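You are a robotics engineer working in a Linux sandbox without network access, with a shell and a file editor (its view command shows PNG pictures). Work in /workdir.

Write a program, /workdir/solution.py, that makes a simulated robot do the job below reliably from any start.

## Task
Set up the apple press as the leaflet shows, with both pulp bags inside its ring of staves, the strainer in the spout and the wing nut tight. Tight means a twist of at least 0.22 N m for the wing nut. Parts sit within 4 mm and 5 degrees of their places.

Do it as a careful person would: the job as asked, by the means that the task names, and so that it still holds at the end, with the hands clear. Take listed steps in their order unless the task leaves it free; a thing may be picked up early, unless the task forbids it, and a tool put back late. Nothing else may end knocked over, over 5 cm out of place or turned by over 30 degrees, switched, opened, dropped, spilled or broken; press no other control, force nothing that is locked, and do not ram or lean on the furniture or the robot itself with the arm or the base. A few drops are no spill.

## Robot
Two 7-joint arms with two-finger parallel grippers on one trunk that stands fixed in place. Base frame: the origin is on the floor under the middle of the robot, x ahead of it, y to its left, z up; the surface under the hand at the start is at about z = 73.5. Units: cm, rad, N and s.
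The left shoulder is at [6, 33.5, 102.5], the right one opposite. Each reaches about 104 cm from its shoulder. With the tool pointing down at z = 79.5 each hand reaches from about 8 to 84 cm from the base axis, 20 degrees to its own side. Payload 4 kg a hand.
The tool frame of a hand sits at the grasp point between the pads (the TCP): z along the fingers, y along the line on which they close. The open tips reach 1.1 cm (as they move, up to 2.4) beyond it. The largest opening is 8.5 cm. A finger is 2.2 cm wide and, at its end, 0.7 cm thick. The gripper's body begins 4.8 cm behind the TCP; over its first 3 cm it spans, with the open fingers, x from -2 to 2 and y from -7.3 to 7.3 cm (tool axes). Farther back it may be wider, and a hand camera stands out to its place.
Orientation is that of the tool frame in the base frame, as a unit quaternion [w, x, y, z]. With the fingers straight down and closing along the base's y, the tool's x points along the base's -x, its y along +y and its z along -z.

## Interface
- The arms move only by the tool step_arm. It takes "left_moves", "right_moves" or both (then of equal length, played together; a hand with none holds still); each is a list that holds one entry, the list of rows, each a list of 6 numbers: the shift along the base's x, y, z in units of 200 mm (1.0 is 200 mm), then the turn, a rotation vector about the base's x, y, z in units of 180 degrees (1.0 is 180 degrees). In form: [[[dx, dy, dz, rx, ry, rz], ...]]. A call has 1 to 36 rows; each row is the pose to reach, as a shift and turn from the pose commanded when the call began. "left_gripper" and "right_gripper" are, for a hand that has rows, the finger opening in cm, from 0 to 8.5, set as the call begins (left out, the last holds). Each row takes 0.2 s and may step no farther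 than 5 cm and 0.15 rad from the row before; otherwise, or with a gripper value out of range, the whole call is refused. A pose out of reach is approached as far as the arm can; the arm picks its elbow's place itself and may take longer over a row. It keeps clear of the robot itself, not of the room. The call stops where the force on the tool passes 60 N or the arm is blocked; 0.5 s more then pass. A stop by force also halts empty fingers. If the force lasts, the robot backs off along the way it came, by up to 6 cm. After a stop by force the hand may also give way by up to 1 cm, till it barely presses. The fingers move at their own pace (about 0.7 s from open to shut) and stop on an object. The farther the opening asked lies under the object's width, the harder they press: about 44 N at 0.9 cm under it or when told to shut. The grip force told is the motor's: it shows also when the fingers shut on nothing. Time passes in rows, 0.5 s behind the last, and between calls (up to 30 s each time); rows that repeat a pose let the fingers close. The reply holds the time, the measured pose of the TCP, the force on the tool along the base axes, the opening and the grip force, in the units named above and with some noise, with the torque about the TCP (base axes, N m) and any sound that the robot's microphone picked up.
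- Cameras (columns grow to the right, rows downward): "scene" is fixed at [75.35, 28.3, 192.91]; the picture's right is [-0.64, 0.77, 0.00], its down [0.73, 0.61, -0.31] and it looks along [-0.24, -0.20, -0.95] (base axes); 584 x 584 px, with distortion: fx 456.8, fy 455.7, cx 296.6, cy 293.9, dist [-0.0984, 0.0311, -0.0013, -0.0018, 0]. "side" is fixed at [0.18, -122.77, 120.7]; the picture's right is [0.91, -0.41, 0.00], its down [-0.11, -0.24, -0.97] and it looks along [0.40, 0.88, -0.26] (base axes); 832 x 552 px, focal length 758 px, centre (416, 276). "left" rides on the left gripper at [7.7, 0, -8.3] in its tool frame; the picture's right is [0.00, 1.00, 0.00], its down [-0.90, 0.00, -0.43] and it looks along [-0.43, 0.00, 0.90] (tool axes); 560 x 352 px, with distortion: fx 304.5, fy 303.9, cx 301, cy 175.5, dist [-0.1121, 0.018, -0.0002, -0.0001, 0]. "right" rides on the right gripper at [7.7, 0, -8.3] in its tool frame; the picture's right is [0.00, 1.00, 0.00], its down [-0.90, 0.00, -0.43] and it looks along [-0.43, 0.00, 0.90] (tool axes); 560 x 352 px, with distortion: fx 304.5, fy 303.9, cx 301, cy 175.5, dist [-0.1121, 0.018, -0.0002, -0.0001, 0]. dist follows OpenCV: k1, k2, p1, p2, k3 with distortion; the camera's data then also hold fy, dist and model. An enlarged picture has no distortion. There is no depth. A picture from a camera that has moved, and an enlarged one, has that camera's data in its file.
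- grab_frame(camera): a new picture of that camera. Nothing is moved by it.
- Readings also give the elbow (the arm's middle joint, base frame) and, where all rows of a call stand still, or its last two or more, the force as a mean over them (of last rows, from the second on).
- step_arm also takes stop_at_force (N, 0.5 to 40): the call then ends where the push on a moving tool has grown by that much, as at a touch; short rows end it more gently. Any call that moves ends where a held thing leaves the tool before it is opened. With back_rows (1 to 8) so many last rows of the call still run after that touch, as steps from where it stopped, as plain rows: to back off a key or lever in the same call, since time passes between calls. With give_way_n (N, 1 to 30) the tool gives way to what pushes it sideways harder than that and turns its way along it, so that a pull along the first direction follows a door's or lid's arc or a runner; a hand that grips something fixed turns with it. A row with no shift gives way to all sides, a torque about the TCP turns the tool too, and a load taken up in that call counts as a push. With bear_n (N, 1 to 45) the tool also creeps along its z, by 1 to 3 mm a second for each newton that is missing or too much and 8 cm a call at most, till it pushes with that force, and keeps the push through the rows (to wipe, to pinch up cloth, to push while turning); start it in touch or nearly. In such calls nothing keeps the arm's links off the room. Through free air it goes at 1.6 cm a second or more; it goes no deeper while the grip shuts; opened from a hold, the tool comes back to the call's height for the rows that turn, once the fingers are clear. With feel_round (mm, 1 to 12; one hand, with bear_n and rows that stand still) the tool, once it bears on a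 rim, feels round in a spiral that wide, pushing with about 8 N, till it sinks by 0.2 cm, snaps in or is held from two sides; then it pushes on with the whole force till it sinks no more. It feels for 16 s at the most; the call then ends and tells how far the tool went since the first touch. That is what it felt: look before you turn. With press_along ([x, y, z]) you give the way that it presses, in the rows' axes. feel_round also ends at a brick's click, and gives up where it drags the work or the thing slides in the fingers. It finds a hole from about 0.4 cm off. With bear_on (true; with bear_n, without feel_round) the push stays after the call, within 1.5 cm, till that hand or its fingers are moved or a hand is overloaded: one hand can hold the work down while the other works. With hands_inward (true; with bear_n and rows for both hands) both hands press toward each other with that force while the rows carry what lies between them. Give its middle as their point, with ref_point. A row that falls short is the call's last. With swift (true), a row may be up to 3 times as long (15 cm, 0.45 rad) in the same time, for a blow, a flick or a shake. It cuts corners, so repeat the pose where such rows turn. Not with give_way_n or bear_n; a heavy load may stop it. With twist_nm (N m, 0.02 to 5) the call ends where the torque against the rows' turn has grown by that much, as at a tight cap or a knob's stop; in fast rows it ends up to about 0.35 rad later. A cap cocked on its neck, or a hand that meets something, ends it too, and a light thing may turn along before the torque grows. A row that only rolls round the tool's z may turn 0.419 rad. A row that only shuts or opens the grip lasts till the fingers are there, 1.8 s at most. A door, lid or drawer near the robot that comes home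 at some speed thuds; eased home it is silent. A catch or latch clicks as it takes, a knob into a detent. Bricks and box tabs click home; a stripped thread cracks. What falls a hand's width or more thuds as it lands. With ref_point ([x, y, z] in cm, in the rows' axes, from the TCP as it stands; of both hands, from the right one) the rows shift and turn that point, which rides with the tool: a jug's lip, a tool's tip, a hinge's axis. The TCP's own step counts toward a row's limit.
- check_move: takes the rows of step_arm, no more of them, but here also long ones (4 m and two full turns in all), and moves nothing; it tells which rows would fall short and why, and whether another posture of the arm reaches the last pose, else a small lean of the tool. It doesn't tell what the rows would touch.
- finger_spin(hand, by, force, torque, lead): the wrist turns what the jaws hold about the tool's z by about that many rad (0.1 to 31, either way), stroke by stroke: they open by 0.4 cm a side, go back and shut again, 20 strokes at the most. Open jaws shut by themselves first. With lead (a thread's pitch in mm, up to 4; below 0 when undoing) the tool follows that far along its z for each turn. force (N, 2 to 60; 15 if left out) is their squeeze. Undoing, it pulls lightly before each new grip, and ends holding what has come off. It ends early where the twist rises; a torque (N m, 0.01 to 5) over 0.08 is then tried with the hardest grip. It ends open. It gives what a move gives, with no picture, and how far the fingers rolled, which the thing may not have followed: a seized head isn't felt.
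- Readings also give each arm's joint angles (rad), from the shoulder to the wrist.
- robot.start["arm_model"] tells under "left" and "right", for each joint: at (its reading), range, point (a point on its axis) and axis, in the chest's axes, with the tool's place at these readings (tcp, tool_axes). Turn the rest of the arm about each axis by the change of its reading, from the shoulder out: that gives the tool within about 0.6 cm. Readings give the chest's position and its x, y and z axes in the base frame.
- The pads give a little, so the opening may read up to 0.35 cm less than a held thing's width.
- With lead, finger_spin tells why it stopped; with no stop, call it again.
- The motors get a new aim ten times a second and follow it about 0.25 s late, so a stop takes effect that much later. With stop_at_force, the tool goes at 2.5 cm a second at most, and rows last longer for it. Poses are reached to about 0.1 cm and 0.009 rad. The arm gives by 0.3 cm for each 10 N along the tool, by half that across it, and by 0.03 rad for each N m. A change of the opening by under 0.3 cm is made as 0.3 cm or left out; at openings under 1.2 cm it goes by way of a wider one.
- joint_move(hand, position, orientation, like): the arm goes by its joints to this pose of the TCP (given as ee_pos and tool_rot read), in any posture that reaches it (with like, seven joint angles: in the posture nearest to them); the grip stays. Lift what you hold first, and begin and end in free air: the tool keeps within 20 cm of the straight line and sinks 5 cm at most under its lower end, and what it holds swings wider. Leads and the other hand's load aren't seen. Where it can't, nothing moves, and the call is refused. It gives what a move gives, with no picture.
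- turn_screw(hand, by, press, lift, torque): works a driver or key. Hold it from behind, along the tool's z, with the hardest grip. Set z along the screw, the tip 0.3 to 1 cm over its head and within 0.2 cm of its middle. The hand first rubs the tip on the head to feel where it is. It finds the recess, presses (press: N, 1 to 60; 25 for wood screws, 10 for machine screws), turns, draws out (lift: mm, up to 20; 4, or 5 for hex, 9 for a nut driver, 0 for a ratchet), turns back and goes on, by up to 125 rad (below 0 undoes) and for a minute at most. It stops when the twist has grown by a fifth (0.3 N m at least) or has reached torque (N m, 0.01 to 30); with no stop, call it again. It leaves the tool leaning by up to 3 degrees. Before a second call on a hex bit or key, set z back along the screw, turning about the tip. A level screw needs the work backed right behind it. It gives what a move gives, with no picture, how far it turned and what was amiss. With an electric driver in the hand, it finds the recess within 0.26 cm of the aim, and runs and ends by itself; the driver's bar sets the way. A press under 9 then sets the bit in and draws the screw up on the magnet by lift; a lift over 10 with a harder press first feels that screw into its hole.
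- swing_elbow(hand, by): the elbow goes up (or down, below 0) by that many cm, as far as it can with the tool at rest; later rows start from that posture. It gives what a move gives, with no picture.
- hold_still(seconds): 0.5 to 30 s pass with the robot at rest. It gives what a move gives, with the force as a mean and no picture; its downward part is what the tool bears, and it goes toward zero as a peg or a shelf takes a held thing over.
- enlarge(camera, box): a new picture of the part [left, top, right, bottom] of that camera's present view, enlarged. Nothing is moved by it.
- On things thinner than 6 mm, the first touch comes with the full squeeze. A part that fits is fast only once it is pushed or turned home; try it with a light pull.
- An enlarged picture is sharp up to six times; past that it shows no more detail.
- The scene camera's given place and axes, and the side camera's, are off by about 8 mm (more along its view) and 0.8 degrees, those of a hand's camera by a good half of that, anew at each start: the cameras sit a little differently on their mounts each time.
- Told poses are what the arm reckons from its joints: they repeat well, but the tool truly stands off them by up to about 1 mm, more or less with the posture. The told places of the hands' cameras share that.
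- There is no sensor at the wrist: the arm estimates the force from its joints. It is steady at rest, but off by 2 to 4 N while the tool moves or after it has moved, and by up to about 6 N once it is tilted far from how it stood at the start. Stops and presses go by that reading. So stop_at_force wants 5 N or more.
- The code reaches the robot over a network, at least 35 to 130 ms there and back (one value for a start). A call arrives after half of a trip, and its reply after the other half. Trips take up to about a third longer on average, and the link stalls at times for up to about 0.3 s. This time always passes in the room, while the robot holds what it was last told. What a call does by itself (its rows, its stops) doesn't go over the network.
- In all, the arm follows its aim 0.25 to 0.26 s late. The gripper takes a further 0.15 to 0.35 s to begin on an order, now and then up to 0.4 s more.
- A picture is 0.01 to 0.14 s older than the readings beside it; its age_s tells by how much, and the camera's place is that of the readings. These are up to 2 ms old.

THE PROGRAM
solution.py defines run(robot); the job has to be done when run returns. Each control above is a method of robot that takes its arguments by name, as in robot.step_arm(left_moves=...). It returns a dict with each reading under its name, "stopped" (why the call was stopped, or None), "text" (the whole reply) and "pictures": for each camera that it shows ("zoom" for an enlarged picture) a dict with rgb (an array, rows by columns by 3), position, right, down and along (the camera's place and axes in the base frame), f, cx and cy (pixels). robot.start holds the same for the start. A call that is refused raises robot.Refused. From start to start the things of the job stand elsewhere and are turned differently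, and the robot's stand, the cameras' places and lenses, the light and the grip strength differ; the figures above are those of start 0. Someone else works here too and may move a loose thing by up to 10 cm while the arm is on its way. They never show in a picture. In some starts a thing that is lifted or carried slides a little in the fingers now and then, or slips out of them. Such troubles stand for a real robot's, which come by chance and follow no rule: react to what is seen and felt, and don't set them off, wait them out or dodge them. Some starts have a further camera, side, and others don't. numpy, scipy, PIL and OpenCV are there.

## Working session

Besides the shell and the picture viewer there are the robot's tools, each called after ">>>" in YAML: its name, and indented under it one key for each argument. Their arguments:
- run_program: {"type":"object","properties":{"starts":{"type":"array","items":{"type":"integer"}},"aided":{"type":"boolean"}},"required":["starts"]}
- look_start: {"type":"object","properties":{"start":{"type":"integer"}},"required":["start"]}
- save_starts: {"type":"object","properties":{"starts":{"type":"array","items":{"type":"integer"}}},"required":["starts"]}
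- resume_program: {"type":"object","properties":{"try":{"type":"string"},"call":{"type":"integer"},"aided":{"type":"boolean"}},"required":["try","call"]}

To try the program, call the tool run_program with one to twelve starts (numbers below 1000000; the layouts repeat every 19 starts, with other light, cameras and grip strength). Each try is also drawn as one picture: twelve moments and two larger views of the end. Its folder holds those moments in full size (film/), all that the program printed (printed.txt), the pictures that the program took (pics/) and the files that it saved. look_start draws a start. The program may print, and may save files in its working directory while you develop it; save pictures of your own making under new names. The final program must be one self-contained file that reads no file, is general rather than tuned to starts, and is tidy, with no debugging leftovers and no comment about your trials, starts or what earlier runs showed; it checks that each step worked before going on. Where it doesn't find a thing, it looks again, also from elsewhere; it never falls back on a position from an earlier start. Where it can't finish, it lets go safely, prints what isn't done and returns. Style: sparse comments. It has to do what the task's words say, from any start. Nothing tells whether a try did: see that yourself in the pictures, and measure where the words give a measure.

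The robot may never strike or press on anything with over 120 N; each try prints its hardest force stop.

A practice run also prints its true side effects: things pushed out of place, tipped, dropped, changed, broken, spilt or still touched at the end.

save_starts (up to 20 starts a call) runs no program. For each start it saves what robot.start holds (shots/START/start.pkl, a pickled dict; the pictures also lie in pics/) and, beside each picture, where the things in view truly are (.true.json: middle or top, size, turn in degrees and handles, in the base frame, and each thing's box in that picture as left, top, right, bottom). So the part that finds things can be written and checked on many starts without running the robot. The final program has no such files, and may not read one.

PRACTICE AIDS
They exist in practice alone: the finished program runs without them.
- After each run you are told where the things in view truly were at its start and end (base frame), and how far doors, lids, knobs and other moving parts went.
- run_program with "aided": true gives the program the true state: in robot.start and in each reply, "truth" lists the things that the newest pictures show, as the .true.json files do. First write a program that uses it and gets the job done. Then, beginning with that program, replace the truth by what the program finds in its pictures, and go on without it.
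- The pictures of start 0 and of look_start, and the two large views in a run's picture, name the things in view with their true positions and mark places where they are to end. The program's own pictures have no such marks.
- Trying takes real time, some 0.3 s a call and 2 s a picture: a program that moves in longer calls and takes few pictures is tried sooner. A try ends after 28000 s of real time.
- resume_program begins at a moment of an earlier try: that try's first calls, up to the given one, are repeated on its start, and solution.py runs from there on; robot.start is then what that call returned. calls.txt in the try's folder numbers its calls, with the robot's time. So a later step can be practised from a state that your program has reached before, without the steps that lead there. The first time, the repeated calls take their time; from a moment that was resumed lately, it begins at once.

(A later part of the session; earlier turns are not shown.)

```bash
cd /workdir && cat src/30_vision.py src/35_hunt.py
```

```text
# ---------------------------------------------------------------- vision

FREE = np.eye(6)
ON_TABLE = FREE[[0, 1, 5]]
SPANS = (0.4, 0.3, 0.2, 0.15, 0.1, 0.07)


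def ramp(x, low, high):
    return np.clip((x - low) / (high - low), 0, 1)


class View:
    """A hand camera's picture without distortion, and where it was taken from."""

    def __init__(self, picture, tcp, gap, error, margin):
        rgb = np.ascontiguousarray(picture["rgb"])
        self.f, self.centre = picture["f"], np.array([picture["cx"], picture["cy"]])
        if picture.get("dist") is not None:
            K = np.array([[self.f, 0, picture["cx"]], [0, picture.get("fy", self.f), picture["cy"]], [0, 0, 1]])
            straight = K.copy()
            straight[1, 1] = self.f
            rgb = cv2.undistort(rgb, K, np.array(picture["dist"], float), None, straight)
        self.rgb = rgb
        self.img = cv2.GaussianBlur(rgb.astype(np.float32), (0, 0), 0.7)
        u, _, vt = np.linalg.svd(np.array([picture["right"], picture["down"], picture["along"]], float).T)
        self.tool = pose(tcp, u @ vt @ MOUNT[:3, :3].T)
        self.correct(error)
        self.blocked = np.ones(rgb.shape[:2], np.uint8)
        self.blocked[3:-3, 3:-3] = 0
        self.cover([apply(self.tool, prism(oblong(a + margin, b + margin, x, y), z0, z1 + margin))
                    for _, x, y, a, b, z0, z1 in hand_shape(round(gap, 1)).bulk[:10]])
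        self.maps, self.grains = {}, {}

    def correct(self, error):
        T = self.tool @ MOUNT @ error
        self.C, self.R = pos(T), T[:3, :3]

    def project(self, P):
        q = (P - self.C) @ self.R
        return q[..., :2] / np.maximum(q[..., 2:], 0.5) * self.f + self.centre

    def look_up(self, image, P):
        uv = np.rint(self.project(P)).astype(int)
        h, w = image.shape[:2]
        return image[np.clip(uv[..., 1], 0, h - 1), np.clip(uv[..., 0], 0, w - 1)]

    def sees(self, P):
        return self.look_up(self.blocked, P) == 0

    def cover(self, solids, mask=None):
        for solid in solids:
            hull = cv2.convexHull(np.clip(self.project(solid), -9000, 9000).astype(np.int32))
            cv2.fillConvexPoly(self.blocked if mask is None else mask, hull, 1)

    def colour(self, name):
        """Colour classes from 0 to 1, judged against the table's grey."""
        if not self.maps:
            r, g, b = np.log(self.img + 6).transpose(2, 0, 1)
            grey = (r - b < 0.12) & (g > np.log(50)) & (g < np.log(215)) & (g - r < 0.25) & (self.blocked == 0)
            warm0, red0, light0 = [np.median(c[grey]) if grey.sum() > 200 else np.median(c) for c in (r - b, r - g, g)]
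            bleached = ramp(g - light0, 0.2, 0.5) * (0.15 * (g - b - (warm0 - red0) > 0.06) + 0.3 * (self.img[..., 1] > 245))
            self.maps = dict(warm=ramp(r - b - warm0 + bleached, 0.1, 0.22), red=ramp(r - g - red0, 0.4, 0.6), dark=-g,
                             paper=ramp(np.maximum(r, g) - light0, 0.2, 0.4))
        return self.maps[name]

    def grain(self, blur):
        """Sharp edges as vectors of twice their angle, blurred by so many pixels."""
        if not self.grains:
            sharp = np.log(self.img + 20) - cv2.GaussianBlur(np.log(self.img + 20), (0, 0), 2.0)
            gx, gy = [cv2.Sobel(sharp, cv2.CV_32F, *order, scale=0.125) for order in ((1, 0), (0, 1))]
            xx, yy, xy = (gx * gx).sum(2), (gy * gy).sum(2), (gx * gy).sum(2)
            self.grains[0] = np.dstack([yy - xx, -2 * xy]) / (xx + yy + 6 * np.median(xx + yy) + 1e-5)[..., None]
        blur = round(blur, 1)
        if blur not in self.grains:
            self.grains[blur] = cv2.GaussianBlur(self.grains[0], (0, 0), blur)
        return self.grains[blur]

    def hidden(self, P, things):
        """Which points lie in or behind these things."""
        rays = (self.C - P) / np.linalg.norm(self.C - P, axis=1)[:, None]
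        out = np.zeros(len(P), bool)
        for thing in things:
            to_middle = thing.middle - P
            t = (to_middle * rays).sum(1)
            near = ~out & (np.linalg.norm(to_middle - t[:, None] * rays, axis=1) < thing.shape.radius)
            if near.any():
                M, t = inv(thing.T), np.maximum(t[near] - thing.shape.radius, 0.1)
                start, way = apply(M, P[near]), rays[near] @ M[:3, :3].T
                least = np.inf
                for _ in range(14):
                    d = thing.shape.distance(start + t[:, None] * way)
                    least, t = np.minimum(least, d), t + np.maximum(d, 0.15)
                out[near] = least < 0.02
        return out

    def edges(self, shape, T, things=()):
        """The shape's edges that this picture should show: points, directions and shades."""
        solids = [apply(T, s) for s in shape.solids]
        E = shape.creases if (self.C - apply(T, shape.high)) @ T[:3, 2] > 0 else shape.creases[:0]
        out = [np.c_[apply(T, E[:, :3]), E[:, 3:6] @ T[:3, :3].T, E[:, 6]]]
        for solid in solids:
            uv = self.project(solid).astype(np.float32)
            hull = cv2.convexHull(uv, returnPoints=False)[:, 0]
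            P, D = along(solid[hull], 6.0, measure=uv[hull])
            others = np.zeros_like(self.blocked)
            depth = norm(solid.mean(0) - self.C)
            self.cover([s for s in solids if s is not solid and norm(s.mean(0) - self.C) < depth + 0.5], others)
            out.append(np.c_[P, D, np.zeros(len(P))][self.look_up(others, P) == 0])
        E = np.vstack(out)
        E = E[self.sees(E[:, :3])]
        return E[~self.hidden(E[:, :3], things)]

    def headings(self, P, Q):
        """The picture's directions from points P to Q."""
        d = self.project(Q) - self.project(P)
        return d / (np.linalg.norm(d, axis=-1, keepdims=True) + 1e-9)

    def backing(self, grain, P, d):
        """How strongly the picture shows an edge along d at P."""
        g = self.look_up(grain, P)
        return self.sees(P) * (g[..., 0] * (d[..., 0] ** 2 - d[..., 1] ** 2) + g[..., 1] * 2 * d[..., 0] * d[..., 1])

    def support(self, shape, T, things=()):
        """The share of the shape's edges that the picture shows, in the direction where it is least."""
        E = self.edges(shape, T, things)
        P, d = E[:, :3], self.headings(E[:, :3], E[:, :3] + 0.01 * E[:, 3:6])
        shown = d[self.backing(self.grain(max(1.2, 0.035 * self.f / norm(pos(T) - self.C))), P, d) > 0.12]
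        return np.linalg.eigvals(np.linalg.solve(d.T @ d + 0.5 * np.eye(2), shown.T @ shown)).real.min()

    def match(self, E, span):
        """For each edge point: the way across it, and how far that way the picture's edge lies."""
        P, D = E[:, :3], E[:, 3:6]
        across = np.cross(D, self.C - P)
        across /= np.linalg.norm(across, axis=1)[:, None] + 1e-9
        pixel = (P - self.C) @ self.R[:, 2] / self.f
        width = max(1.5, span / np.median(pixel))
        k = np.arange(-np.ceil(width) - 1, np.ceil(width) + 1.1, 0.5)
        profile = 0
        for j in (-1, 0, 1):
            Q = P[:, None] + pixel[:, None, None] * (across[:, None] * k[:, None] + j * D[:, None])
            uv = self.project(Q).astype(np.float32)
            profile = profile + cv2.remap(self.img, uv, None, cv2.INTER_LINEAR, borderMode=cv2.BORDER_REPLICATE) / 3
        slope = profile[:, 2:] - profile[:, :-2]
        k = k[1:-1]
        strength = np.linalg.norm(slope, axis=2) * (E[:, 6:] * slope.sum(2) <= 0)
        mid = strength[:, 1:-1]
        merit = np.sqrt(mid) * (mid >= strength[:, 2:]) * (mid > strength[:, :-2]) * np.exp(-0.5 * (k[1:-1] / width) ** 2)
        i, j = np.arange(len(P)), merit.argmax(1) + 1
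        a, b, c = strength[i, j - 1], strength[i, j], strength[i, j + 1]
        offset = (k[j] + 0.25 * (a - c) / np.minimum(a - 2 * b + c, -1e-6)) * pixel
        return across, offset, (merit.max(1) > 0) & (b > 5)


def fit(views, shape, T, things=(), spans=SPANS, freedom=None, about=None, start=0.0, arm=None):
    """Moves T along the twists in freedom till the shape's edges lie on the pictures' edges.

    The size of a twist tells how likely that move is. With arm, that hand's camera error is fitted too."""
    if freedom is None:
        freedom = ON_TABLE if shape.period or abs(T[2, 2]) < 0.999 else ON_TABLE[:2]
    pivot = apply(T, shape.middle) if about is None else about
    n = len(freedom)
    total = np.zeros(n) + start
    for span in spans:
        twist, rows, offsets = total @ freedom, [], []
        for view in views:
            E = view.edges(shape, twisted(T, twist, pivot), things)
            if not len(E):
                continue
            m, offset, found = view.match(E, span)
            J = np.c_[m, np.cross(E[:, :3] - pivot - twist[:3], m)] @ freedom.T
            if arm:
                J = np.c_[J, -m @ view.R, -np.cross(E[:, :3] - view.C, m) @ view.R]
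            rows.append(J[found])
            offsets.append(offset[found])
        if sum(map(len, rows)) < 12:
            break
        J, e = np.vstack(rows), np.concatenate(offsets)
        x = np.zeros(J.shape[1])
        for _ in range(8):
            w = 1 / (1 + ((e - J @ x) / (0.35 * span)) ** 2) ** 2
            x = np.linalg.solve(J.T @ (J * w[:, None]) + 0.02 * np.eye(len(x)), J.T @ (w * e) - 0.02 * np.r_[total, 0 * x[n:]])
        total += x[:n]
        if arm:
            arm.cam_error = arm.cam_error @ pose(x[n:-3], rot_v(x[-3:]))
            for view in views:
                view.correct(arm.cam_error)
    return twisted(T, total @ freedom, pivot)


def best_of(views, shape, T, poses, things, step):
    """Of poses near T, about step apart, the index of the one whose edges the pictures support most."""
    moves, scores = np.array(poses) @ inv(T), np.zeros(len(poses))
    for view in views:
        E = view.edges(shape, T, things)
        grain = view.grain(max(0.8, 0.5 * step * view.f / norm(pos(T) - view.C)))
        for i in range(0, len(moves) if len(E) else 0, 500):
            M = moves[i:i + 500]
            P, Q = [X @ M[:, :3, :3].transpose(0, 2, 1) + M[:, None, :3, 3] for X in (E[:, :3], E[:, :3] + 0.01 * E[:, 3:6])]
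            scores[i:i + 500] += view.backing(grain, P, view.headings(P, Q)).sum(1)
    return int(scores.argmax())


def evidence(views, shape, T, things):
    """The support for a pose, leaving out the worst of several pictures."""
    return np.mean(sorted(view.support(shape, T, things) for view in views)[len(views) > 2:])


def template_scores(views, colour, borders, places, yaw, margin):
    """How well the borders part a colour from the surroundings, for each place."""
    R = rot_z(yaw)[:2, :2]
    xy, normal = places[:, None] + borders[:, :2] @ R.T, borders[:, 2:4] @ R.T
    hits, seen = np.zeros(xy.shape[:2]), np.zeros(xy.shape[:2])
    for view in views:
        height = TABLE + np.where(((view.C[:2] - xy) * normal).sum(2) > 0, borders[:, 4], borders[:, 5])
        inner, outer = np.dstack([xy - margin * normal, height]), np.dstack([xy + 1.3 * margin * normal, height])
        valid = view.sees(inner) & view.sees(outer)
        a, b = view.look_up(view.colour(colour), inner), view.look_up(view.colour(colour), outer)
        hits += valid * (ramp(a - b, 0.03, 0.2) if colour == "dark" else a * (1 - b))
        seen += valid
    return (hits / np.maximum(seen, 1)).sum(1) / np.maximum((seen > 0).sum(1), 0.7 * len(borders))


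def search(views, shape, centre, half, things=(), count=3):
    """The best poses on the table for a shape within a window, as (score, pose)."""
    posture = shape.posture
    score_at = functools.partial(template_scores, views, shape.colour, posture.borders)
    places, inside = grid(centre, half, 0.8), np.linalg.norm(posture.borders[:, :2], axis=1).min()
    for thing in things:
        level = TABLE + (FLOOR if thing.shape is PAN else 1)
        places = places[thing.shape.distance(apply(inv(thing.T), np.c_[places, np.full(len(places), level)])) > 0.7 * inside]
    found = []
    for yaw in np.arange(0, 0.1 if shape is PAN else posture.period or 0.1, rad(10)):
        near = places
        if len(posture.core):
            core = apply(flat(z=TABLE + posture.borders[:, 5].mean(), yaw=yaw), np.c_[posture.core, np.zeros(len(posture.core))])
            core = np.c_[places, np.zeros(len(places))][:, None] + core
            seen = np.array([v.sees(core) for v in views])
            hits = np.array([v.look_up(v.colour(shape.colour), core) for v in views]) * seen
            near = places[hits.sum((0, 2)) > 0.55 * seen.sum((0, 2)) + 0.3]
        if len(near):
            scores = score_at(near, yaw, 0.55)
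            found += [(scores[i], near[i], yaw) for i in np.argsort(-scores)[:60]]
    peaks = []
    for _, xy, yaw in sorted(found, key=lambda f: -f[0]):
        if len(peaks) < count and all(norm(xy - other) > 1.2 * shape.radius for other, _ in peaks):
            peaks.append((xy, yaw))
    out = []
    for xy, yaw in peaks:
        for window, step, turn, margin in ((0.8, 0.27, rad(4), 0.35), (0.24, 0.12, rad(1.5), 0.22)):
            near = grid(xy, window, step)
            tries = yaw + turn * np.arange(-2, 3) if posture.period else np.zeros(1)
            if shape is PAN and margin > 0.3:
                tries = np.arange(0, 2 * PI, turn)
            scores = np.array([score_at(near, a, margin) for a in tries])
            i, j = np.nonzero(scores >= scores.max() - 0.005)
            xy, yaw = near[j].mean(0), tries[i[0]] + wrap(tries[i] - tries[i[0]]).mean()
        out.append((float(score_at(xy[None], yaw, 0.5)[0]), flat(*xy, TABLE, yaw) @ posture.local))
    return sorted(out, key=lambda o: -o[0])


def hoop_pose(views, T, things):
    """The hoop near T: first its ring, then its lugs, by their edges alone."""
    poses = [shifted(T, (x, y, 0)) for x, y in grid((0, 0), 2.1, 0.14)]
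    T = poses[best_of(views, HOOP, T, poses, things, 0.14)]
    poses = [T @ flat(yaw=a) for a in rad(np.arange(0, 180, 0.7))]
    return poses[best_of(views, LUGS, T, poses, (), 0.14)]


def holes_down(views, T, things):
    """The strainer's pose with its foot at the end where the pictures show its holes."""
    ends = []
    for z in (0.95, 2.85):
        x, z = grid((0, z), (0.9, 0.6), 0.1).T
        P = apply(T, np.c_[x, 0 * x, z])
        busy = [np.linalg.norm(v.look_up(v.grain(0.5), P), axis=1)[v.sees(P) & ~v.hidden(P, things)]
                for v in views if abs(unit(v.C - pos(T)) @ T[:3, 1]) > 0.4]
        ends.append(np.concatenate(busy + [np.full(30, 0.2)]).mean())
    return T @ STRAINER.flip if ends[1] > ends[0] else T


# ---------------------------------------------------------------- finding a part that has fallen

@functools.lru_cache(None)
def wires_of(shape):
    """Points on a shape's sharp edges, from its middle: place, direction and the two faces' normals."""
    out = [np.c_[shape.creases[:, :6], np.tile(UP, (len(shape.creases), 2))]]
    for solid in shape.solids:
        hull = ConvexHull(solid)
        N = hull.equations[:, :3]
        for i, j in itertools.product(range(len(N)), range(3)):
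            k = hull.neighbors[i, j]
            if k > i and N[i] @ N[k] < 0.85:
                a, b = solid[np.delete(hull.simplices[i], j)]
                n = int(norm(b - a) / 0.1) + 1
                P = a + np.outer((np.arange(n) + 0.5) / n, b - a)
                out.append(np.c_[P, np.tile(np.r_[unit(b - a), N[i], N[k]], (n, 1))])
    return np.vstack(out) - np.r_[shape.middle, np.zeros(9)]


class Field:
    """The distance from the known things, on a grid over a part of the table."""
    STEP = 0.25

    def __init__(self, centre, half, things):
        self.origin = np.r_[centre[:2] - half, TABLE + 0.1]
        self.d = np.ones((int(2 * half / self.STEP),) * 2 + (84,), np.float32)
        for thing in things:
            corners, vague = apply(thing.T, thing.shape.cloud), 1.0 * (thing.shape in (LEAFLET, JUG))
            low, high = self.index(corners.min(0) - 2), self.index(corners.max(0) + 2) + 1
            part = self.d[tuple(map(slice, low, high))]
            layer = np.indices((1,) + part.shape[1:])[:, 0].transpose(1, 2, 0) + low
            for i in range(len(part)):
                d = thing.shape.distance(apply(inv(thing.T), self.origin + self.STEP * (layer + [i, 0, 0])))
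                part[i] = np.minimum(part[i], np.maximum(d - vague, -0.1) if vague else d)

    def index(self, P):
        return np.clip(np.rint((P - self.origin) / self.STEP).astype(int), 0, np.array(self.d.shape) - 1)

    def at(self, P):
        return self.d[tuple(np.moveaxis(self.index(P), -1, 0))]


def edge_points(views, field, count=1500):
    """Points in free space at which the pictures agree on an edge, and the edges' directions."""
    P = field.origin + field.STEP * np.argwhere(field.d > 0.2)
    strong = [(np.linalg.norm(v.grain(1), axis=2) > 0.2) & (v.blocked == 0) for v in views]
    P = P[sum(v.look_up(s, P).astype(int) for v, s in zip(views, strong)) >= min(3, len(views))]
    scatter = 0
    for v in views:
        g = v.look_up(v.grain(1), P)
        a = 0.5 * np.arctan2(g[:, 1], g[:, 0])
        n = np.cross(np.c_[np.cos(a), np.sin(a)] @ v.R[:, :2].T, P - v.C)
        n *= np.sqrt(np.linalg.norm(g, axis=1) / (n * n).sum(1))[:, None]
        scatter = scatter + n[:, :, None] * n[:, None]
    D = np.linalg.eigh(scatter)[1][:, :, 0]
    merit = sum(np.minimum(0.5, v.backing(v.grain(1), P + t * D, v.headings(P, P + 0.01 * D)))
                for v in views for t in (-0.6, -0.3, 0, 0.3, 0.6))
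    best = spread(P, merit, 1.5, 6)[:count]
    return P[best], D[best]


def spread(P, merit, size, each):
    """The indices of the best points, with only so many in each cube of a size."""
    taken, chosen = collections.Counter(), []
    for i in np.argsort(-merit)[:20000]:
        cube = tuple(P[i] // size)
        taken[cube] += 1
        if taken[cube] <= each:
            chosen.append(i)
    return np.array(chosen, int)


def random_frames(D, rng):
    """Rotations whose x lies along D."""
    Y = np.cross(D, rng.normal(size=D.shape))
    Y /= np.linalg.norm(Y, axis=1)[:, None]
    return np.stack([D, Y, np.cross(D, Y)], axis=2)


def wire_scores(views, field, wires, blur, p, R):
    """How well the pictures back the wires at each pose; a part neither floats nor lies in other things."""
    scores = []
    for i in range(0, len(p), 2000):
        P, D, A, B = [wires[:, k:k + 3] @ R[i:i + 2000].transpose(0, 2, 1) for k in (0, 3, 6, 9)]
        P = P + p[i:i + 2000, None]
        room, height = field.at(P), P[..., 2] - TABLE
        total = -8 * (np.maximum(0, -0.15 - room) + np.maximum(0, -0.1 - height))
        for v in views:
            facing = np.maximum(((v.C - P) * A).sum(2), ((v.C - P) * B).sum(2)) > 0
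            total = total + facing * ((room > 0.1) * v.backing(v.grain(blur), P, v.headings(P, P + 0.01 * D)) - 0.03)
        scores.append(total.mean(1) - 0.2 * np.clip(np.minimum(room, height).min(1) - 0.3, 0, 1))
    return np.concatenate(scores)


def hunt(views, shape, centre, half, things, count=6, tries=120000):
    """Likely poses of a part that may lie any way round: its edges are laid on those seen, then refined."""
    rng, field, W = np.random.default_rng(0), Field(centre, half, things), wires_of(shape)
    seeds, ways = edge_points(views, field)
    if not len(seeds):
        return []
    i, j = rng.integers(len(seeds), size=tries), rng.integers(len(W), size=tries)
    R = random_frames(ways[i] * rng.choice([-1, 1], (tries, 1)), rng) @ random_frames(W[j, 3:6], rng).transpose(0, 2, 1)
    p = seeds[i] - (R @ W[j, :3, None])[..., 0]
    for blur, keep, each, points in ((2.5, 500, 12, 40), (2.5, 160, 6, 90), (1.8, 70, 4, 150), (1.2, 30, 3, 200)):
        score = functools.partial(wire_scores, views, field, W[rng.permutation(len(W))[:points]], blur)
        s = score(p, R)
        best = spread(p, s, 2.0, each)[:keep]
        p, R, s = p[best], R[best], s[best]
        for _ in range(40):
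            step = 0.12 * blur * rng.random((len(p), 1))
            turn = step * rng.normal(size=p.shape) * rng.choice([0.3, 1, 3], step.shape) / shape.radius
            q, S = p + step * rng.normal(size=p.shape), Rotation.from_rotvec(turn).as_matrix() @ R
            t = score(q, S)
            p[t > s], R[t > s], s = q[t > s], S[t > s], np.maximum(s, t)
    return [shape.head_up(pose(p[k] - R[k] @ shape.middle, R[k])) for k in spread(p, s, 0.7, 1)[:count]]


def fit_freely(views, shape, T, things):
    """The better of two fits, with its evidence: in all six ways, and flat on the table."""
    T = fit(views, shape, T, things, SPANS, FREE)
    axis = max(np.vstack([T[:3, :3].T, -T[:3, :3].T]), key=lambda a: a[2])
    level = turned(T, unit(np.cross(axis, UP) + 1e-9) * np.arccos(min(axis[2], 1)), apply(T, shape.middle))
    level = fit(views, shape, raised(level, -shape.foot(level)), things)
    fits = [(evidence(views, shape, P, things) + bonus, P) for P, bonus in ((shape.head_up(T), 0), (shape.head_up(level), 0.03))]
    return max(fits, key=lambda f: f[0])
```

```bash
cd /workdir && cat src/40_motion.py src/45_grasps.py
```

```text
# ---------------------------------------------------------------- free paths and viewpoints

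CLUTTER = Shape("whatever may have been moved", [box(90, 120, 0, 3.0, 60)])
CLUTTER.cloud = CLUTTER.cloud[:0]


class Bench:
    """The two arms among the things on the table."""

    def __init__(self, robot):
        self.left, self.right = self.arms = Arm(robot, "left"), Arm(robot, "right")
        self.things, self.lost, self.parked = [], [], set()

    def others(self, *apart):
        return [t for t in self.things if t not in apart and t not in self.lost]

    def room(self, arm, gap, T, enough):
        """The clearance of a hand, with what it holds, at a pose."""
        things = self.others(arm.held) + [Thing(CLUTTER, flat(z=TABLE))]
        least = clearance(hand_shape(round(gap, 1)), T, things, enough)
        return clearance(arm.held.shape, T @ arm.held.local, things, least) if arm.held else least

    def ascent(self, arm, T, level):
        """Poses straight up from T that lean toward the shoulder where the arm needs it."""
        poses, axis, lean = [T], unit(np.cross(UP, arm.shoulder - pos(T))), 0
        limit = max(1.2, min(arm.solve(T)[1], 3) + 0.3)
        rise = max(0, level - T[2, 3])
        for height in np.linspace(0, rise, int(np.ceil(rise / 2.5)) + 1)[1:]:
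            leans = ((a, turned(raised(T, height), rad(a) * axis, pos(T) + height * UP)) for a in range(lean, 50, 3))
            lean, P = next(((a, P) for a, P in leans if arm.solve(P)[1] < limit), (None, None))
            if P is None:
                return None
            poses.append(P)
        return poses

    def route(self, arm, goal, gap):
        """The lowest way up, across by the joints and down that keeps clear of everything."""
        best = -np.inf, None
        for level in np.arange(min(arm.T[2, 3], goal[2, 3], 120), 126, 3.0):
            up, down = self.ascent(arm, arm.aim, level), self.ascent(arm, goal, level)
            if not up or not down:
                continue
            q0, q1 = arm.solve(up[-1])[0] if len(up) > 1 else arm.q, arm.solve(down[-1])[0]
            if q1 is None:
                continue
            least = 3.5
            for T in arm.arc(up[-1], q0, down[-1], q1):
                least = self.room(arm, gap, T, least)
                if least <= max(best[0], 0):
                    break
            if least > best[0]:
                best = least, (up, down[::-1], q1)
            if least >= 3.5:
                break
        if best[0] < 1.0:
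            raise Trouble("no free way for the %s arm" % arm.side)
        return best[1]

    def travel(self, arm, goal, gap=None, alone=True):
        """Takes a hand to a pose, with the other arm out of the way; gap is the opening to arrive with."""
        if alone:
            self.park(self.left if arm is self.right else self.right)
        self.parked.discard(arm)
        up, down, q = self.route(arm, goal, gap or arm.gap)
        if len(up) > 1:
            arm.move(*up[1:])
            arm.expect(up[-1])
        arm.jaws(gap or arm.gap)
        arm.swing(down[0], q)
        arm.expect(down[0])
        if len(down) > 1:
            arm.move(*down[1:])
            arm.expect(goal)

    def park(self, arm):
        if arm not in self.parked:
            self.travel(arm, pose((30, 54 * arm.sign, 110), hand_rot(PI)), alone=False)
            self.parked.add(arm)

    def viewpoints(self, arm, point, distance, tilts=(0, 12, 24, 36), sides=(0,)):
        """Poses from which the hand's camera faces a point, as (cost, pose), cheapest first.

        The camera is tilted toward the shoulder, or so many degrees to a side of it."""
        axis, found = unit(np.cross(UP, arm.shoulder - point)), []
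        for tilt, side, yaw in itertools.product(rad(tilts), rad(sides), rad(np.arange(0, 360, 20))):
            R = rot_v(tilt * rot_z(side) @ axis) @ hand_rot(yaw, CAMERA_PITCH) @ MOUNT[:3, :3]
            T = pose(point - distance * R[:, 2], R) @ inv(MOUNT)
            q, cost = arm.solve(T)
            if cost < 1.5:
                found.append((cost + 2 * tilt - abs(side) + 0.1 * abs(q[4:] - arm.q[4:]).sum(), T))
        return (f for f in sorted(found, key=lambda f: f[0]) if self.room(arm, WIDE, f[1], 3.5) >= 3.5)

    def overlook(self, point, distance=34):
        """Brings a camera above a point and returns its arm."""
        options = [(cost + 0.3 * (arm in self.parked), T, arm) for arm in self.arms
                   for cost, T in itertools.islice(self.viewpoints(arm, point, distance), 1)]
        if not options:
            raise Trouble("no camera gets a view of the place")
        _, T, arm = min(options, key=lambda o: o[0])
        self.travel(arm, T, WIDE)
        return arm

    def look_round(self, point, distance, points=None):
        """Pictures of a place from above and from three sides."""
        arm = self.overlook(point, distance)
        views = [arm.view(points)]
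        for sides in ((110, 85, 60), (0,), (-110, -85, -60)):
            for _, T in itertools.islice(self.viewpoints(arm, point, distance, (27, 37), sides), 1):
                self.travel(arm, T)
                views.append(arm.view(points))
        return views


# ---------------------------------------------------------------- grasps

HOVER = 5.0
Grasp = collections.namedtuple("Grasp", "tool width before after cost")
# A part rests at T; the hand has it slack higher. It clears the site along pull and then up by rise, the open hand along way.
Site = collections.namedtuple("Site", "T holder place cost slack rise pull way", defaults=(None, ANYWHERE, 0, 0, HOVER, 0 * UP, UP))
Plan = collections.namedtuple("Plan", "cost arm thing grasp start goal")


def grasps(point, yaw, pad, openings, pitches, cost=0.0, frame=np.eye(4)):
    """Tool poses in a part's frame with the point pad behind the tips; openings: on the part, before and after."""
    rotations = [hand_rot(yaw, pitch) for pitch in rad(pitches)]
    return [Grasp(frame @ pose(point - R[:, 2] * (reach(openings[0]) - pad), R), *openings, cost) for R in rotations]


def slanted(height, yaw, depth, openings, pitches, cost):
    """Grasps for a lying part: the fingers' lower corners reach depth beyond its axis."""
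    out = []
    for pitch, way in itertools.product(pitches, (1, -1)):
        point = rot_z(yaw) @ [way * (1.1 * np.cos(rad(pitch)) - depth), 0, height]
        out += grasps(point, yaw, 0, openings, [way * pitch], cost)
    return out


LEANS = np.array([0, -10, 10, -20, 20, -30, 30, -40, 40, 50])
SLANTS = np.array([40, 50, 60, 75, 90])
BAG_LYING = [pose((0, 0, 3), np.array([[0, 0, s], [s, 0, 0], [0, 1.0, 0]])) for s in (1, -1)]
GRASPS = {
    STRAINER: grasps((0, 0, 3.2), PI / 2, 0.6, (2.6, 3.8, 3.3), LEANS) + grasps((0, 0, 3.2), 0, 0.6, (0.3, 1.8, 1.5), LEANS, 1)
    + slanted(2.6, PI / 2, 0.17, (2.6, 4.0, 3.3), SLANTS, 1),
    STAVE: grasps((0, 0, 10.2), 0, 0.85, (1.2, 2.6, 1.9), LEANS) + grasps((0, 0, 10.2), PI / 2, 0.85, (2.2, 3.4, 2.9), LEANS, 1.5)
    + [g for height, pitches, cost in ((8.8, SLANTS, 1), (7.0, (50, 70, 90), 2), (5.5, (70, 90), 2.5))
       for yaw, openings in ((PI / 2, (2.2, 3.6, 2.9)), (0, (1.2, 2.6, 1.9))) for g in slanted(height, yaw, 0.5, openings, pitches, cost)],
    BAG: [g for side, way, off in itertools.product((1, -1), (1, -1), (1.9, 2.3)) for g in
          grasps((0, side * off, 5.0), way * PI / 2, 0.85, (3.9, 5.6, 4.25), side * way * np.array([12, 20, 28, 36]), off - 1.9)]
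    + grasps((0, 0, 4.8), PI / 2, 0.85, (4.05, 5.6, 4.7), LEANS[:7], 1) + grasps((0, 0, 4.8), -PI / 2, 0.85, (4.05, 5.6, 4.7), LEANS[:7], 1)
    + [g for frame, way, (x, pitches) in itertools.product(BAG_LYING, (1, -1), ((1.8, (40, 55)), (0, (0, 20)))) for g in
       grasps((way * x, 0, 0), (way < 0) * PI, 0.9, (6.0, 7.6, 6.6), np.r_[pitches], 1, frame)
       + grasps((way * x, 0, 0), (way > 0) * PI, 0.9, (6.0, 7.6, 6.6), -np.r_[pitches], 1, frame)],
    HOOP: [g for (yaw, cost), x in itertools.product(((PI, 0), (0, 2)), (8.35, 8.6)) for g in
           grasps((x, 0, 1.0), yaw, 0.6, (1.4, 3.0, 2.4), LEANS, cost + 2 * (x - 8.35))],
    PLATE: grasps((0, 0, 2.7), 0, 0.7, (3.2, 4.6, 3.9), LEANS),
    BLOCK: grasps((0, 0, 2.5), 0, 1.0, (4.8, 6.4, 5.6), np.r_[LEANS, -50, 60, 70]),
    WASHER: [g for tips, cost in ((-0.35, 0), (0, 1), (0.12, 3)) for g in grasps((0, 0, tips), 0, 0, (3.2, 4.4, 4.0), LEANS[:7], cost)],
    NUT: grasps((0, 0, 2.1), PI / 2, 0.7, (8.0, WIDE, WIDE), (60, 70, 50, 80, 90, 30, 10, 0))
    + grasps((0, 0, 2.1), PI / 2, 0.7, (8.0, WIDE, WIDE), (-60, -70, -50, -80, -90, -30, -10), 1),
}


def ways_off(tool):
    """The ways by which an open hand may come and go: up along the fingers' faces, or backward."""
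    closing, ahead = tool[:3, 1], tool[:3, 2]
    return [unit(UP - closing[2] * closing), -ahead] if abs(closing[2]) < 0.7 else [unit(-ahead * [1, 1, 0])]


def hand_room(grasp, gap, site, things):
    """The clearance, up to 0.8, of a hand that opens so wide at a site, and its best way off."""
    tool = raised(site.T, site.slack) @ grasp.tool

    def least_along(opening, shifts, least):
        for shift in shifts:
            if least > 0:
                T = shifted(tool, shift) @ flat(z=reach(grasp.width) - reach(opening))
                least = clearance(hand_shape(opening), T, things, least)
        return least

    over_table = apply(tool @ flat(z=reach(grasp.width) - reach(gap)), hand_shape(gap).cloud)[:, 2].min() - TABLE
    room = least_along(gap, [0 * UP], min(0.8, over_table + 0.15))
    room = least_along(grasp.width, [site.pull + h * UP for h in (0.5, 2, 4, 7)], room)
    return max(((least_along(gap, np.outer((1.5, 3, HOVER, 8), way), room) - 0.03 * k, way)
                for k, way in enumerate(ways_off(tool))), key=lambda o: o[0])


def shaft(shape, T, things):
    """How far a part has to rise from this pose to be clear of the other things."""
    return next((h + 1 for h in range(26, 5, -1) if clearance(shape, raised(T, h), things, 1.2) < 1.2), 6)


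def starts_of(thing, pan):
    """The thing's site, in each of its like poses; from under the pan it is drawn out sideways."""
    pull = 0 * UP
    while thing.middle[2] < TABLE + 4 and any(clearance(thing.shape, shifted(thing.T, pull + h * UP), [pan], 0.5) < 0.3
                                              for h in range(2, 8)):
        pull += unit((thing.middle - pos(pan.T)) * [1, 1, 0])
    return [Site(T, thing.holder, thing.place or ANYWHERE, pull=pull) for T in thing.shape.likes(thing.T)]


def goals_of(shape, sites, things):
    """Every way to set a part at one of these sites."""
    goals = []
    for site in sites:
        if site.holder:
            site = site._replace(rise=shaft(shape, site.T, things))
        poses = [site.T @ spin for spin in spins(0)] if site.place.landmark is SPINDLE else shape.likes(site.T)
        goals += [site._replace(T=T, slack=slack, cost=site.cost + 3 * k) for k, slack in enumerate(site.place.slack) for T in poses]
    return goals


def best_site(arm, grasp, gap, sites, things, bound):
    """The site at which a hand works most easily with this grasp, and the cost; None if that is over bound."""
    options = []
    for site in sites:
        tool = raised(site.T, site.slack) @ grasp.tool
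        lean = PI - tilt_of(tool)
        cost = site.cost + lean * (lean + 0.3)
        if lean < rad(95) and cost < bound:
            options.append((cost, arm.solve(tool)[1], tool, site))
    best = bound, None
    for cost, strain, tool, site in sorted(options, key=lambda o: o[0] + o[1]):
        if cost + strain >= best[0]:
            break
        cost += max(strain, arm.solve(shifted(tool, site.pull + site.rise * UP))[1])
        if cost < best[0]:
            room, way = hand_room(grasp, gap, site, things)
            if room > 0.08 and cost + 4 * (0.8 - room) ** 2 < best[0]:
                best = cost + 4 * (0.8 - room) ** 2, site._replace(way=way)
    return best


def plan_move(holds, thing, starts, goals, things):
    """The cheapest way to bring a part to one of the goals, or None; holds lists (arm, grasp, cost)."""
    best, alone = Plan(16.0, *[None] * 5), [Thing(thing.shape, np.eye(4))]
    for arm, grasp, cost in holds:
        if cost < best.cost and clearance(hand_shape(grasp.before), grasp.tool, alone, 1) > 0.04:
            taking, start = best_site(arm, grasp, grasp.before, starts, things, best.cost - cost)
            if start:
                setting, goal = best_site(arm, grasp, grasp.after, goals, things, best.cost - cost - taking)
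                if goal:
                    best = Plan(cost + taking + setting, arm, thing, grasp, start, goal)
    return best if best.arm else None
```

```bash
cd /workdir && cat src/50_scene.py
```

```text
# ---------------------------------------------------------------- finding the parts

TABLE_WINDOW = (52, 12), (32, 66)
BACK_WINDOW = (85, 15), (25, 60)
SURE = 0.45


def sits(T, site):
    """Whether a part at T is at home in a site; only the bags and the hoop have play there."""
    shape = site.place.shape
    shift = apply(T, shape.middle) - apply(site.T, shape.middle)
    angle = tilt_of(T) if shape is NUT or not shape.period else min(norm(difference(T, P)[1]) for P in shape.likes(site.T))
    distance, degrees = (0.35, 4.0) if shape in (BAG, HOOP) else (0.55, 9)
    return norm(shift[:2]) < distance and angle < rad(degrees) and -1.5 < shift[2] < 0.35


class Scene(Bench):
    def __init__(self, robot):
        super().__init__(robot)
        self.pan = self.outline = None

    def add(self, shape, T):
        thing = Thing(shape, T)
        self.things.append(thing)
        if shape in (RACK, TRAY):
            self.things += [Thing(place.shape, place.local, thing, place) for place in PLACES[shape]]
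        return thing

    def every(self, shape):
        return [t for t in self.things if t.shape is shape]

    def inside(self, holder):
        return [t for t in self.things if t.holder is holder]

    def sites(self, shape, *kinds):
        """The empty places for a shape in holders of these kinds."""
        return [Site(holder.T @ place.local, holder, place) for kind in kinds for holder in self.every(kind)
                for place in PLACES[kind] if place.shape is shape and not any(t.place is place for t in self.inside(holder))]

    def survey(self, shift):
        """Pictures of the whole table from above, with the arms that took them."""
        rows, views = [(41, 15), (52, 4), (66, 0)], []
        for arm, y, stops in ((self.right, -26, rows), (self.left, 16, rows), (self.left, 52, rows[::-1])):
            for x, back in stops:
                R = hand_rot(PI + rad(2 * shift), CAMERA_PITCH - rad(back))
                self.travel(arm, pose(np.array([x - abs(shift) / 2, y + shift, 120]) - R @ pos(MOUNT), R), WIDE)
                views.append((arm, arm.view()))
        return views

    def calibrate(self, arm):
        """Finds how the camera sits on the hand from several views of the pan."""
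        options, chosen, views = list(self.viewpoints(arm, pos(self.pan.T) + SOCKET_TOP * UP, 38, (15, 25, 35))), [], []
        if not options:
            return False
        for _ in range(5):
            chosen.append(max(options, key=lambda o: min([norm(difference(o[1], T)[1]) for T in chosen] + [2]) - 0.2 * o[0])[1])
        for T in sorted(chosen, key=lambda T: arm.solve(T)[0][6]):
            self.travel(arm, T)
            views.append(arm.view(apply(self.pan.T, PAN.creases[:, :3])))
        T = fit(views, PAN, self.pan.T, spans=(0.9, 0.7, 0.5, 0.4, 0.3, 0.2, 0.15, 0.1, 0.08, 0.08), arm=arm)
        self.pan.move(blend(self.pan.T, T, 0.5) if any(a.calibrated for a in self.arms) else T)
        arm.calibrated = min(view.support(PAN, T) for view in views) > SURE
        return arm.calibrated

    def find_pan(self):
        """Finds the pan and calibrates both cameras on it; returns pictures of the whole table."""
        for shift in (0, 7, -7):
            self.things, self.lost = [], []
            for arm in self.arms:
                arm.cam_error, arm.calibrated = np.eye(4), False
            survey = self.survey(shift)
            for _, T in search([view for _, view in survey], PAN, *TABLE_WINDOW)[:1]:
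                self.pan = self.add(PAN, T)
                if all(self.calibrate(arm) for arm in self.arms):
                    for arm, view in survey:
                        view.correct(arm.cam_error)
                    return [view for _, view in survey]
        raise Hopeless("the pan is not to be found")

    def take_stock(self):
        views, missing = self.find_pan(), []
        for shape in (LEAFLET, JUG, RACK, RACK, PLATE, TRAY, NUT, BAG, BAG, HOOP, BLOCK):
            fixture = shape in (LEAFLET, JUG)
            found = search(views, shape, *(BACK_WINDOW if fixture else TABLE_WINDOW), self.things)
            if found and found[0][0] > 0.3:
                self.add(shape, found[0][1])
            elif not fixture:
                missing.append(shape)
        for thing in sorted(self.inside(None), key=lambda t: -t.middle[1]):
            if thing.shape not in (PAN, LEAFLET, JUG) and not self.inspect(thing):
                self.lost.append(thing)
        self.outline = cv2.convexHull(np.array([t.T[:2, 3] for t in self.others()], np.float32))
        self.lost += [self.add(shape, self.pan.T) for shape in missing]

    def confirm(self, thing, view, spans=SPANS):
        """Fits a thing to a picture; keeps the result if the picture bears it out."""
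        others = self.others(thing)
        T = fit([view], thing.shape, thing.T, others, spans)
        sure = view.support(thing.shape, T, others) > SURE
        if sure:
            thing.move(T)
        return sure

    def inspect(self, thing):
        """A close look from above; of a rack or tray also which way round it stands."""
        contents = self.inside(thing) if thing is not self.pan else []
        view = self.overlook(thing.middle).view(np.vstack([t.surround(1.5) for t in [thing] + contents]))
        if thing.shape is HOOP:
            thing.move(hoop_pose([view], thing.T, self.others(thing)))
        if not self.confirm(thing, view, (0.7, 0.5) + SPANS):
            return False
        if contents:
            def backing(T):
                return sum(view.support(t.shape, fit([view], t.shape, T @ t.local)) for t in contents)
            thing.move(max(thing.shape.likes(thing.T), key=backing))
        return True

    def examine(self, thing):
        """Close pictures from several sides, to tell how a part lies and whether it sits in a place."""
        shape, others = thing.shape, self.others(thing)
        views = self.look_round(thing.middle, 32, thing.surround(1.5))
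        starts = [thing.T] + hunt(views, shape, thing.middle, shape.radius + 2, others, 3)
        sure, T = max((fit_freely(views, shape, T, others) for T in starts), key=lambda f: f[0])
        thing.put(holes_down(views, T, others) if shape is STRAINER else T)
        for site in self.sites(shape, *PLACES):
            if sure > SURE and sits(thing.T, site):
                thing.put(thing.T, site.holder, site.place)
        return sure > SURE

    def guesses(self, thing, point):
        """Poses near a point at which the pictures suggest the thing, the likeliest first."""
        views, shape, others = self.look_round(point, 38), thing.shape, self.others(thing, *self.inside(thing))
        poses = [T for score, T in search(views, shape, point, 22, others) if score > 0.3] if shape.posture else []
        if shape in PLACES:
            return poses
        seated = [fit(views, shape, site.T, others) for site in self.sites(shape, *PLACES) if norm(pos(site.T) - point) < 25]
        found = [(evidence(views, shape, T, others) + 0.08, T) for T in seated]
        for T in poses + hunt(views, shape, point, 22, others):
            found.append(fit_freely(views, shape, hoop_pose(views, T, others) if shape is HOOP else T, others))
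        found = [(sure, T, apply(T, shape.middle)) for sure, T in sorted(found, key=lambda f: -f[0]) if sure > 0.25]
        return [T for k, (_, T, middle) in enumerate(found) if all(norm(middle - f[2]) > 1.5 for f in found[:k])][:3]

    def locate(self, thing):
        """Looks for a thing round its last place, then all over the table."""
        holder = thing.holder
        if holder and not self.inspect(holder):
            self.locate(holder)
        last = thing.middle[:2]
        for x, y in [last, *sorted(grid((54, 17), (14, 56), 28), key=lambda xy: norm(xy - last))]:
            with contextlib.suppress(Trouble):
                for T in self.guesses(thing, np.array([x, y, TABLE + 3])):
                    thing.put(T)
                    if self.inspect(thing) if thing.shape in PLACES else self.examine(thing):
                        return
        raise Hopeless("the %s is not to be found" % thing.shape.name)

    def free_spots(self, thing):
        """Points between the things on the table, and so on the table too, with room for a part."""
        points = np.array([(*xy, TABLE) for xy in grid(*TABLE_WINDOW, 2.0) if cv2.pointPolygonTest(self.outline, floats(xy), True) > 2])
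        room = np.min([t.shape.distance(apply(inv(t.T), points + z * UP)) for t in self.others(thing) for z in (1, 5)], axis=0)
        room -= thing.shape.radius
        merit = np.minimum(room, 12) - 0.15 * abs(np.array([self.strain(p) for p in points]) - 52)
        spots = []
        for i in np.argsort(-merit):
            if room[i] > 1.5 and all(norm(points[i] - spot) > 14 for spot in spots):
                spots.append(points[i])
        return spots[:4]

    def strain(self, point):
        return min(norm((point - arm.shoulder)[:2]) for arm in self.arms)
```

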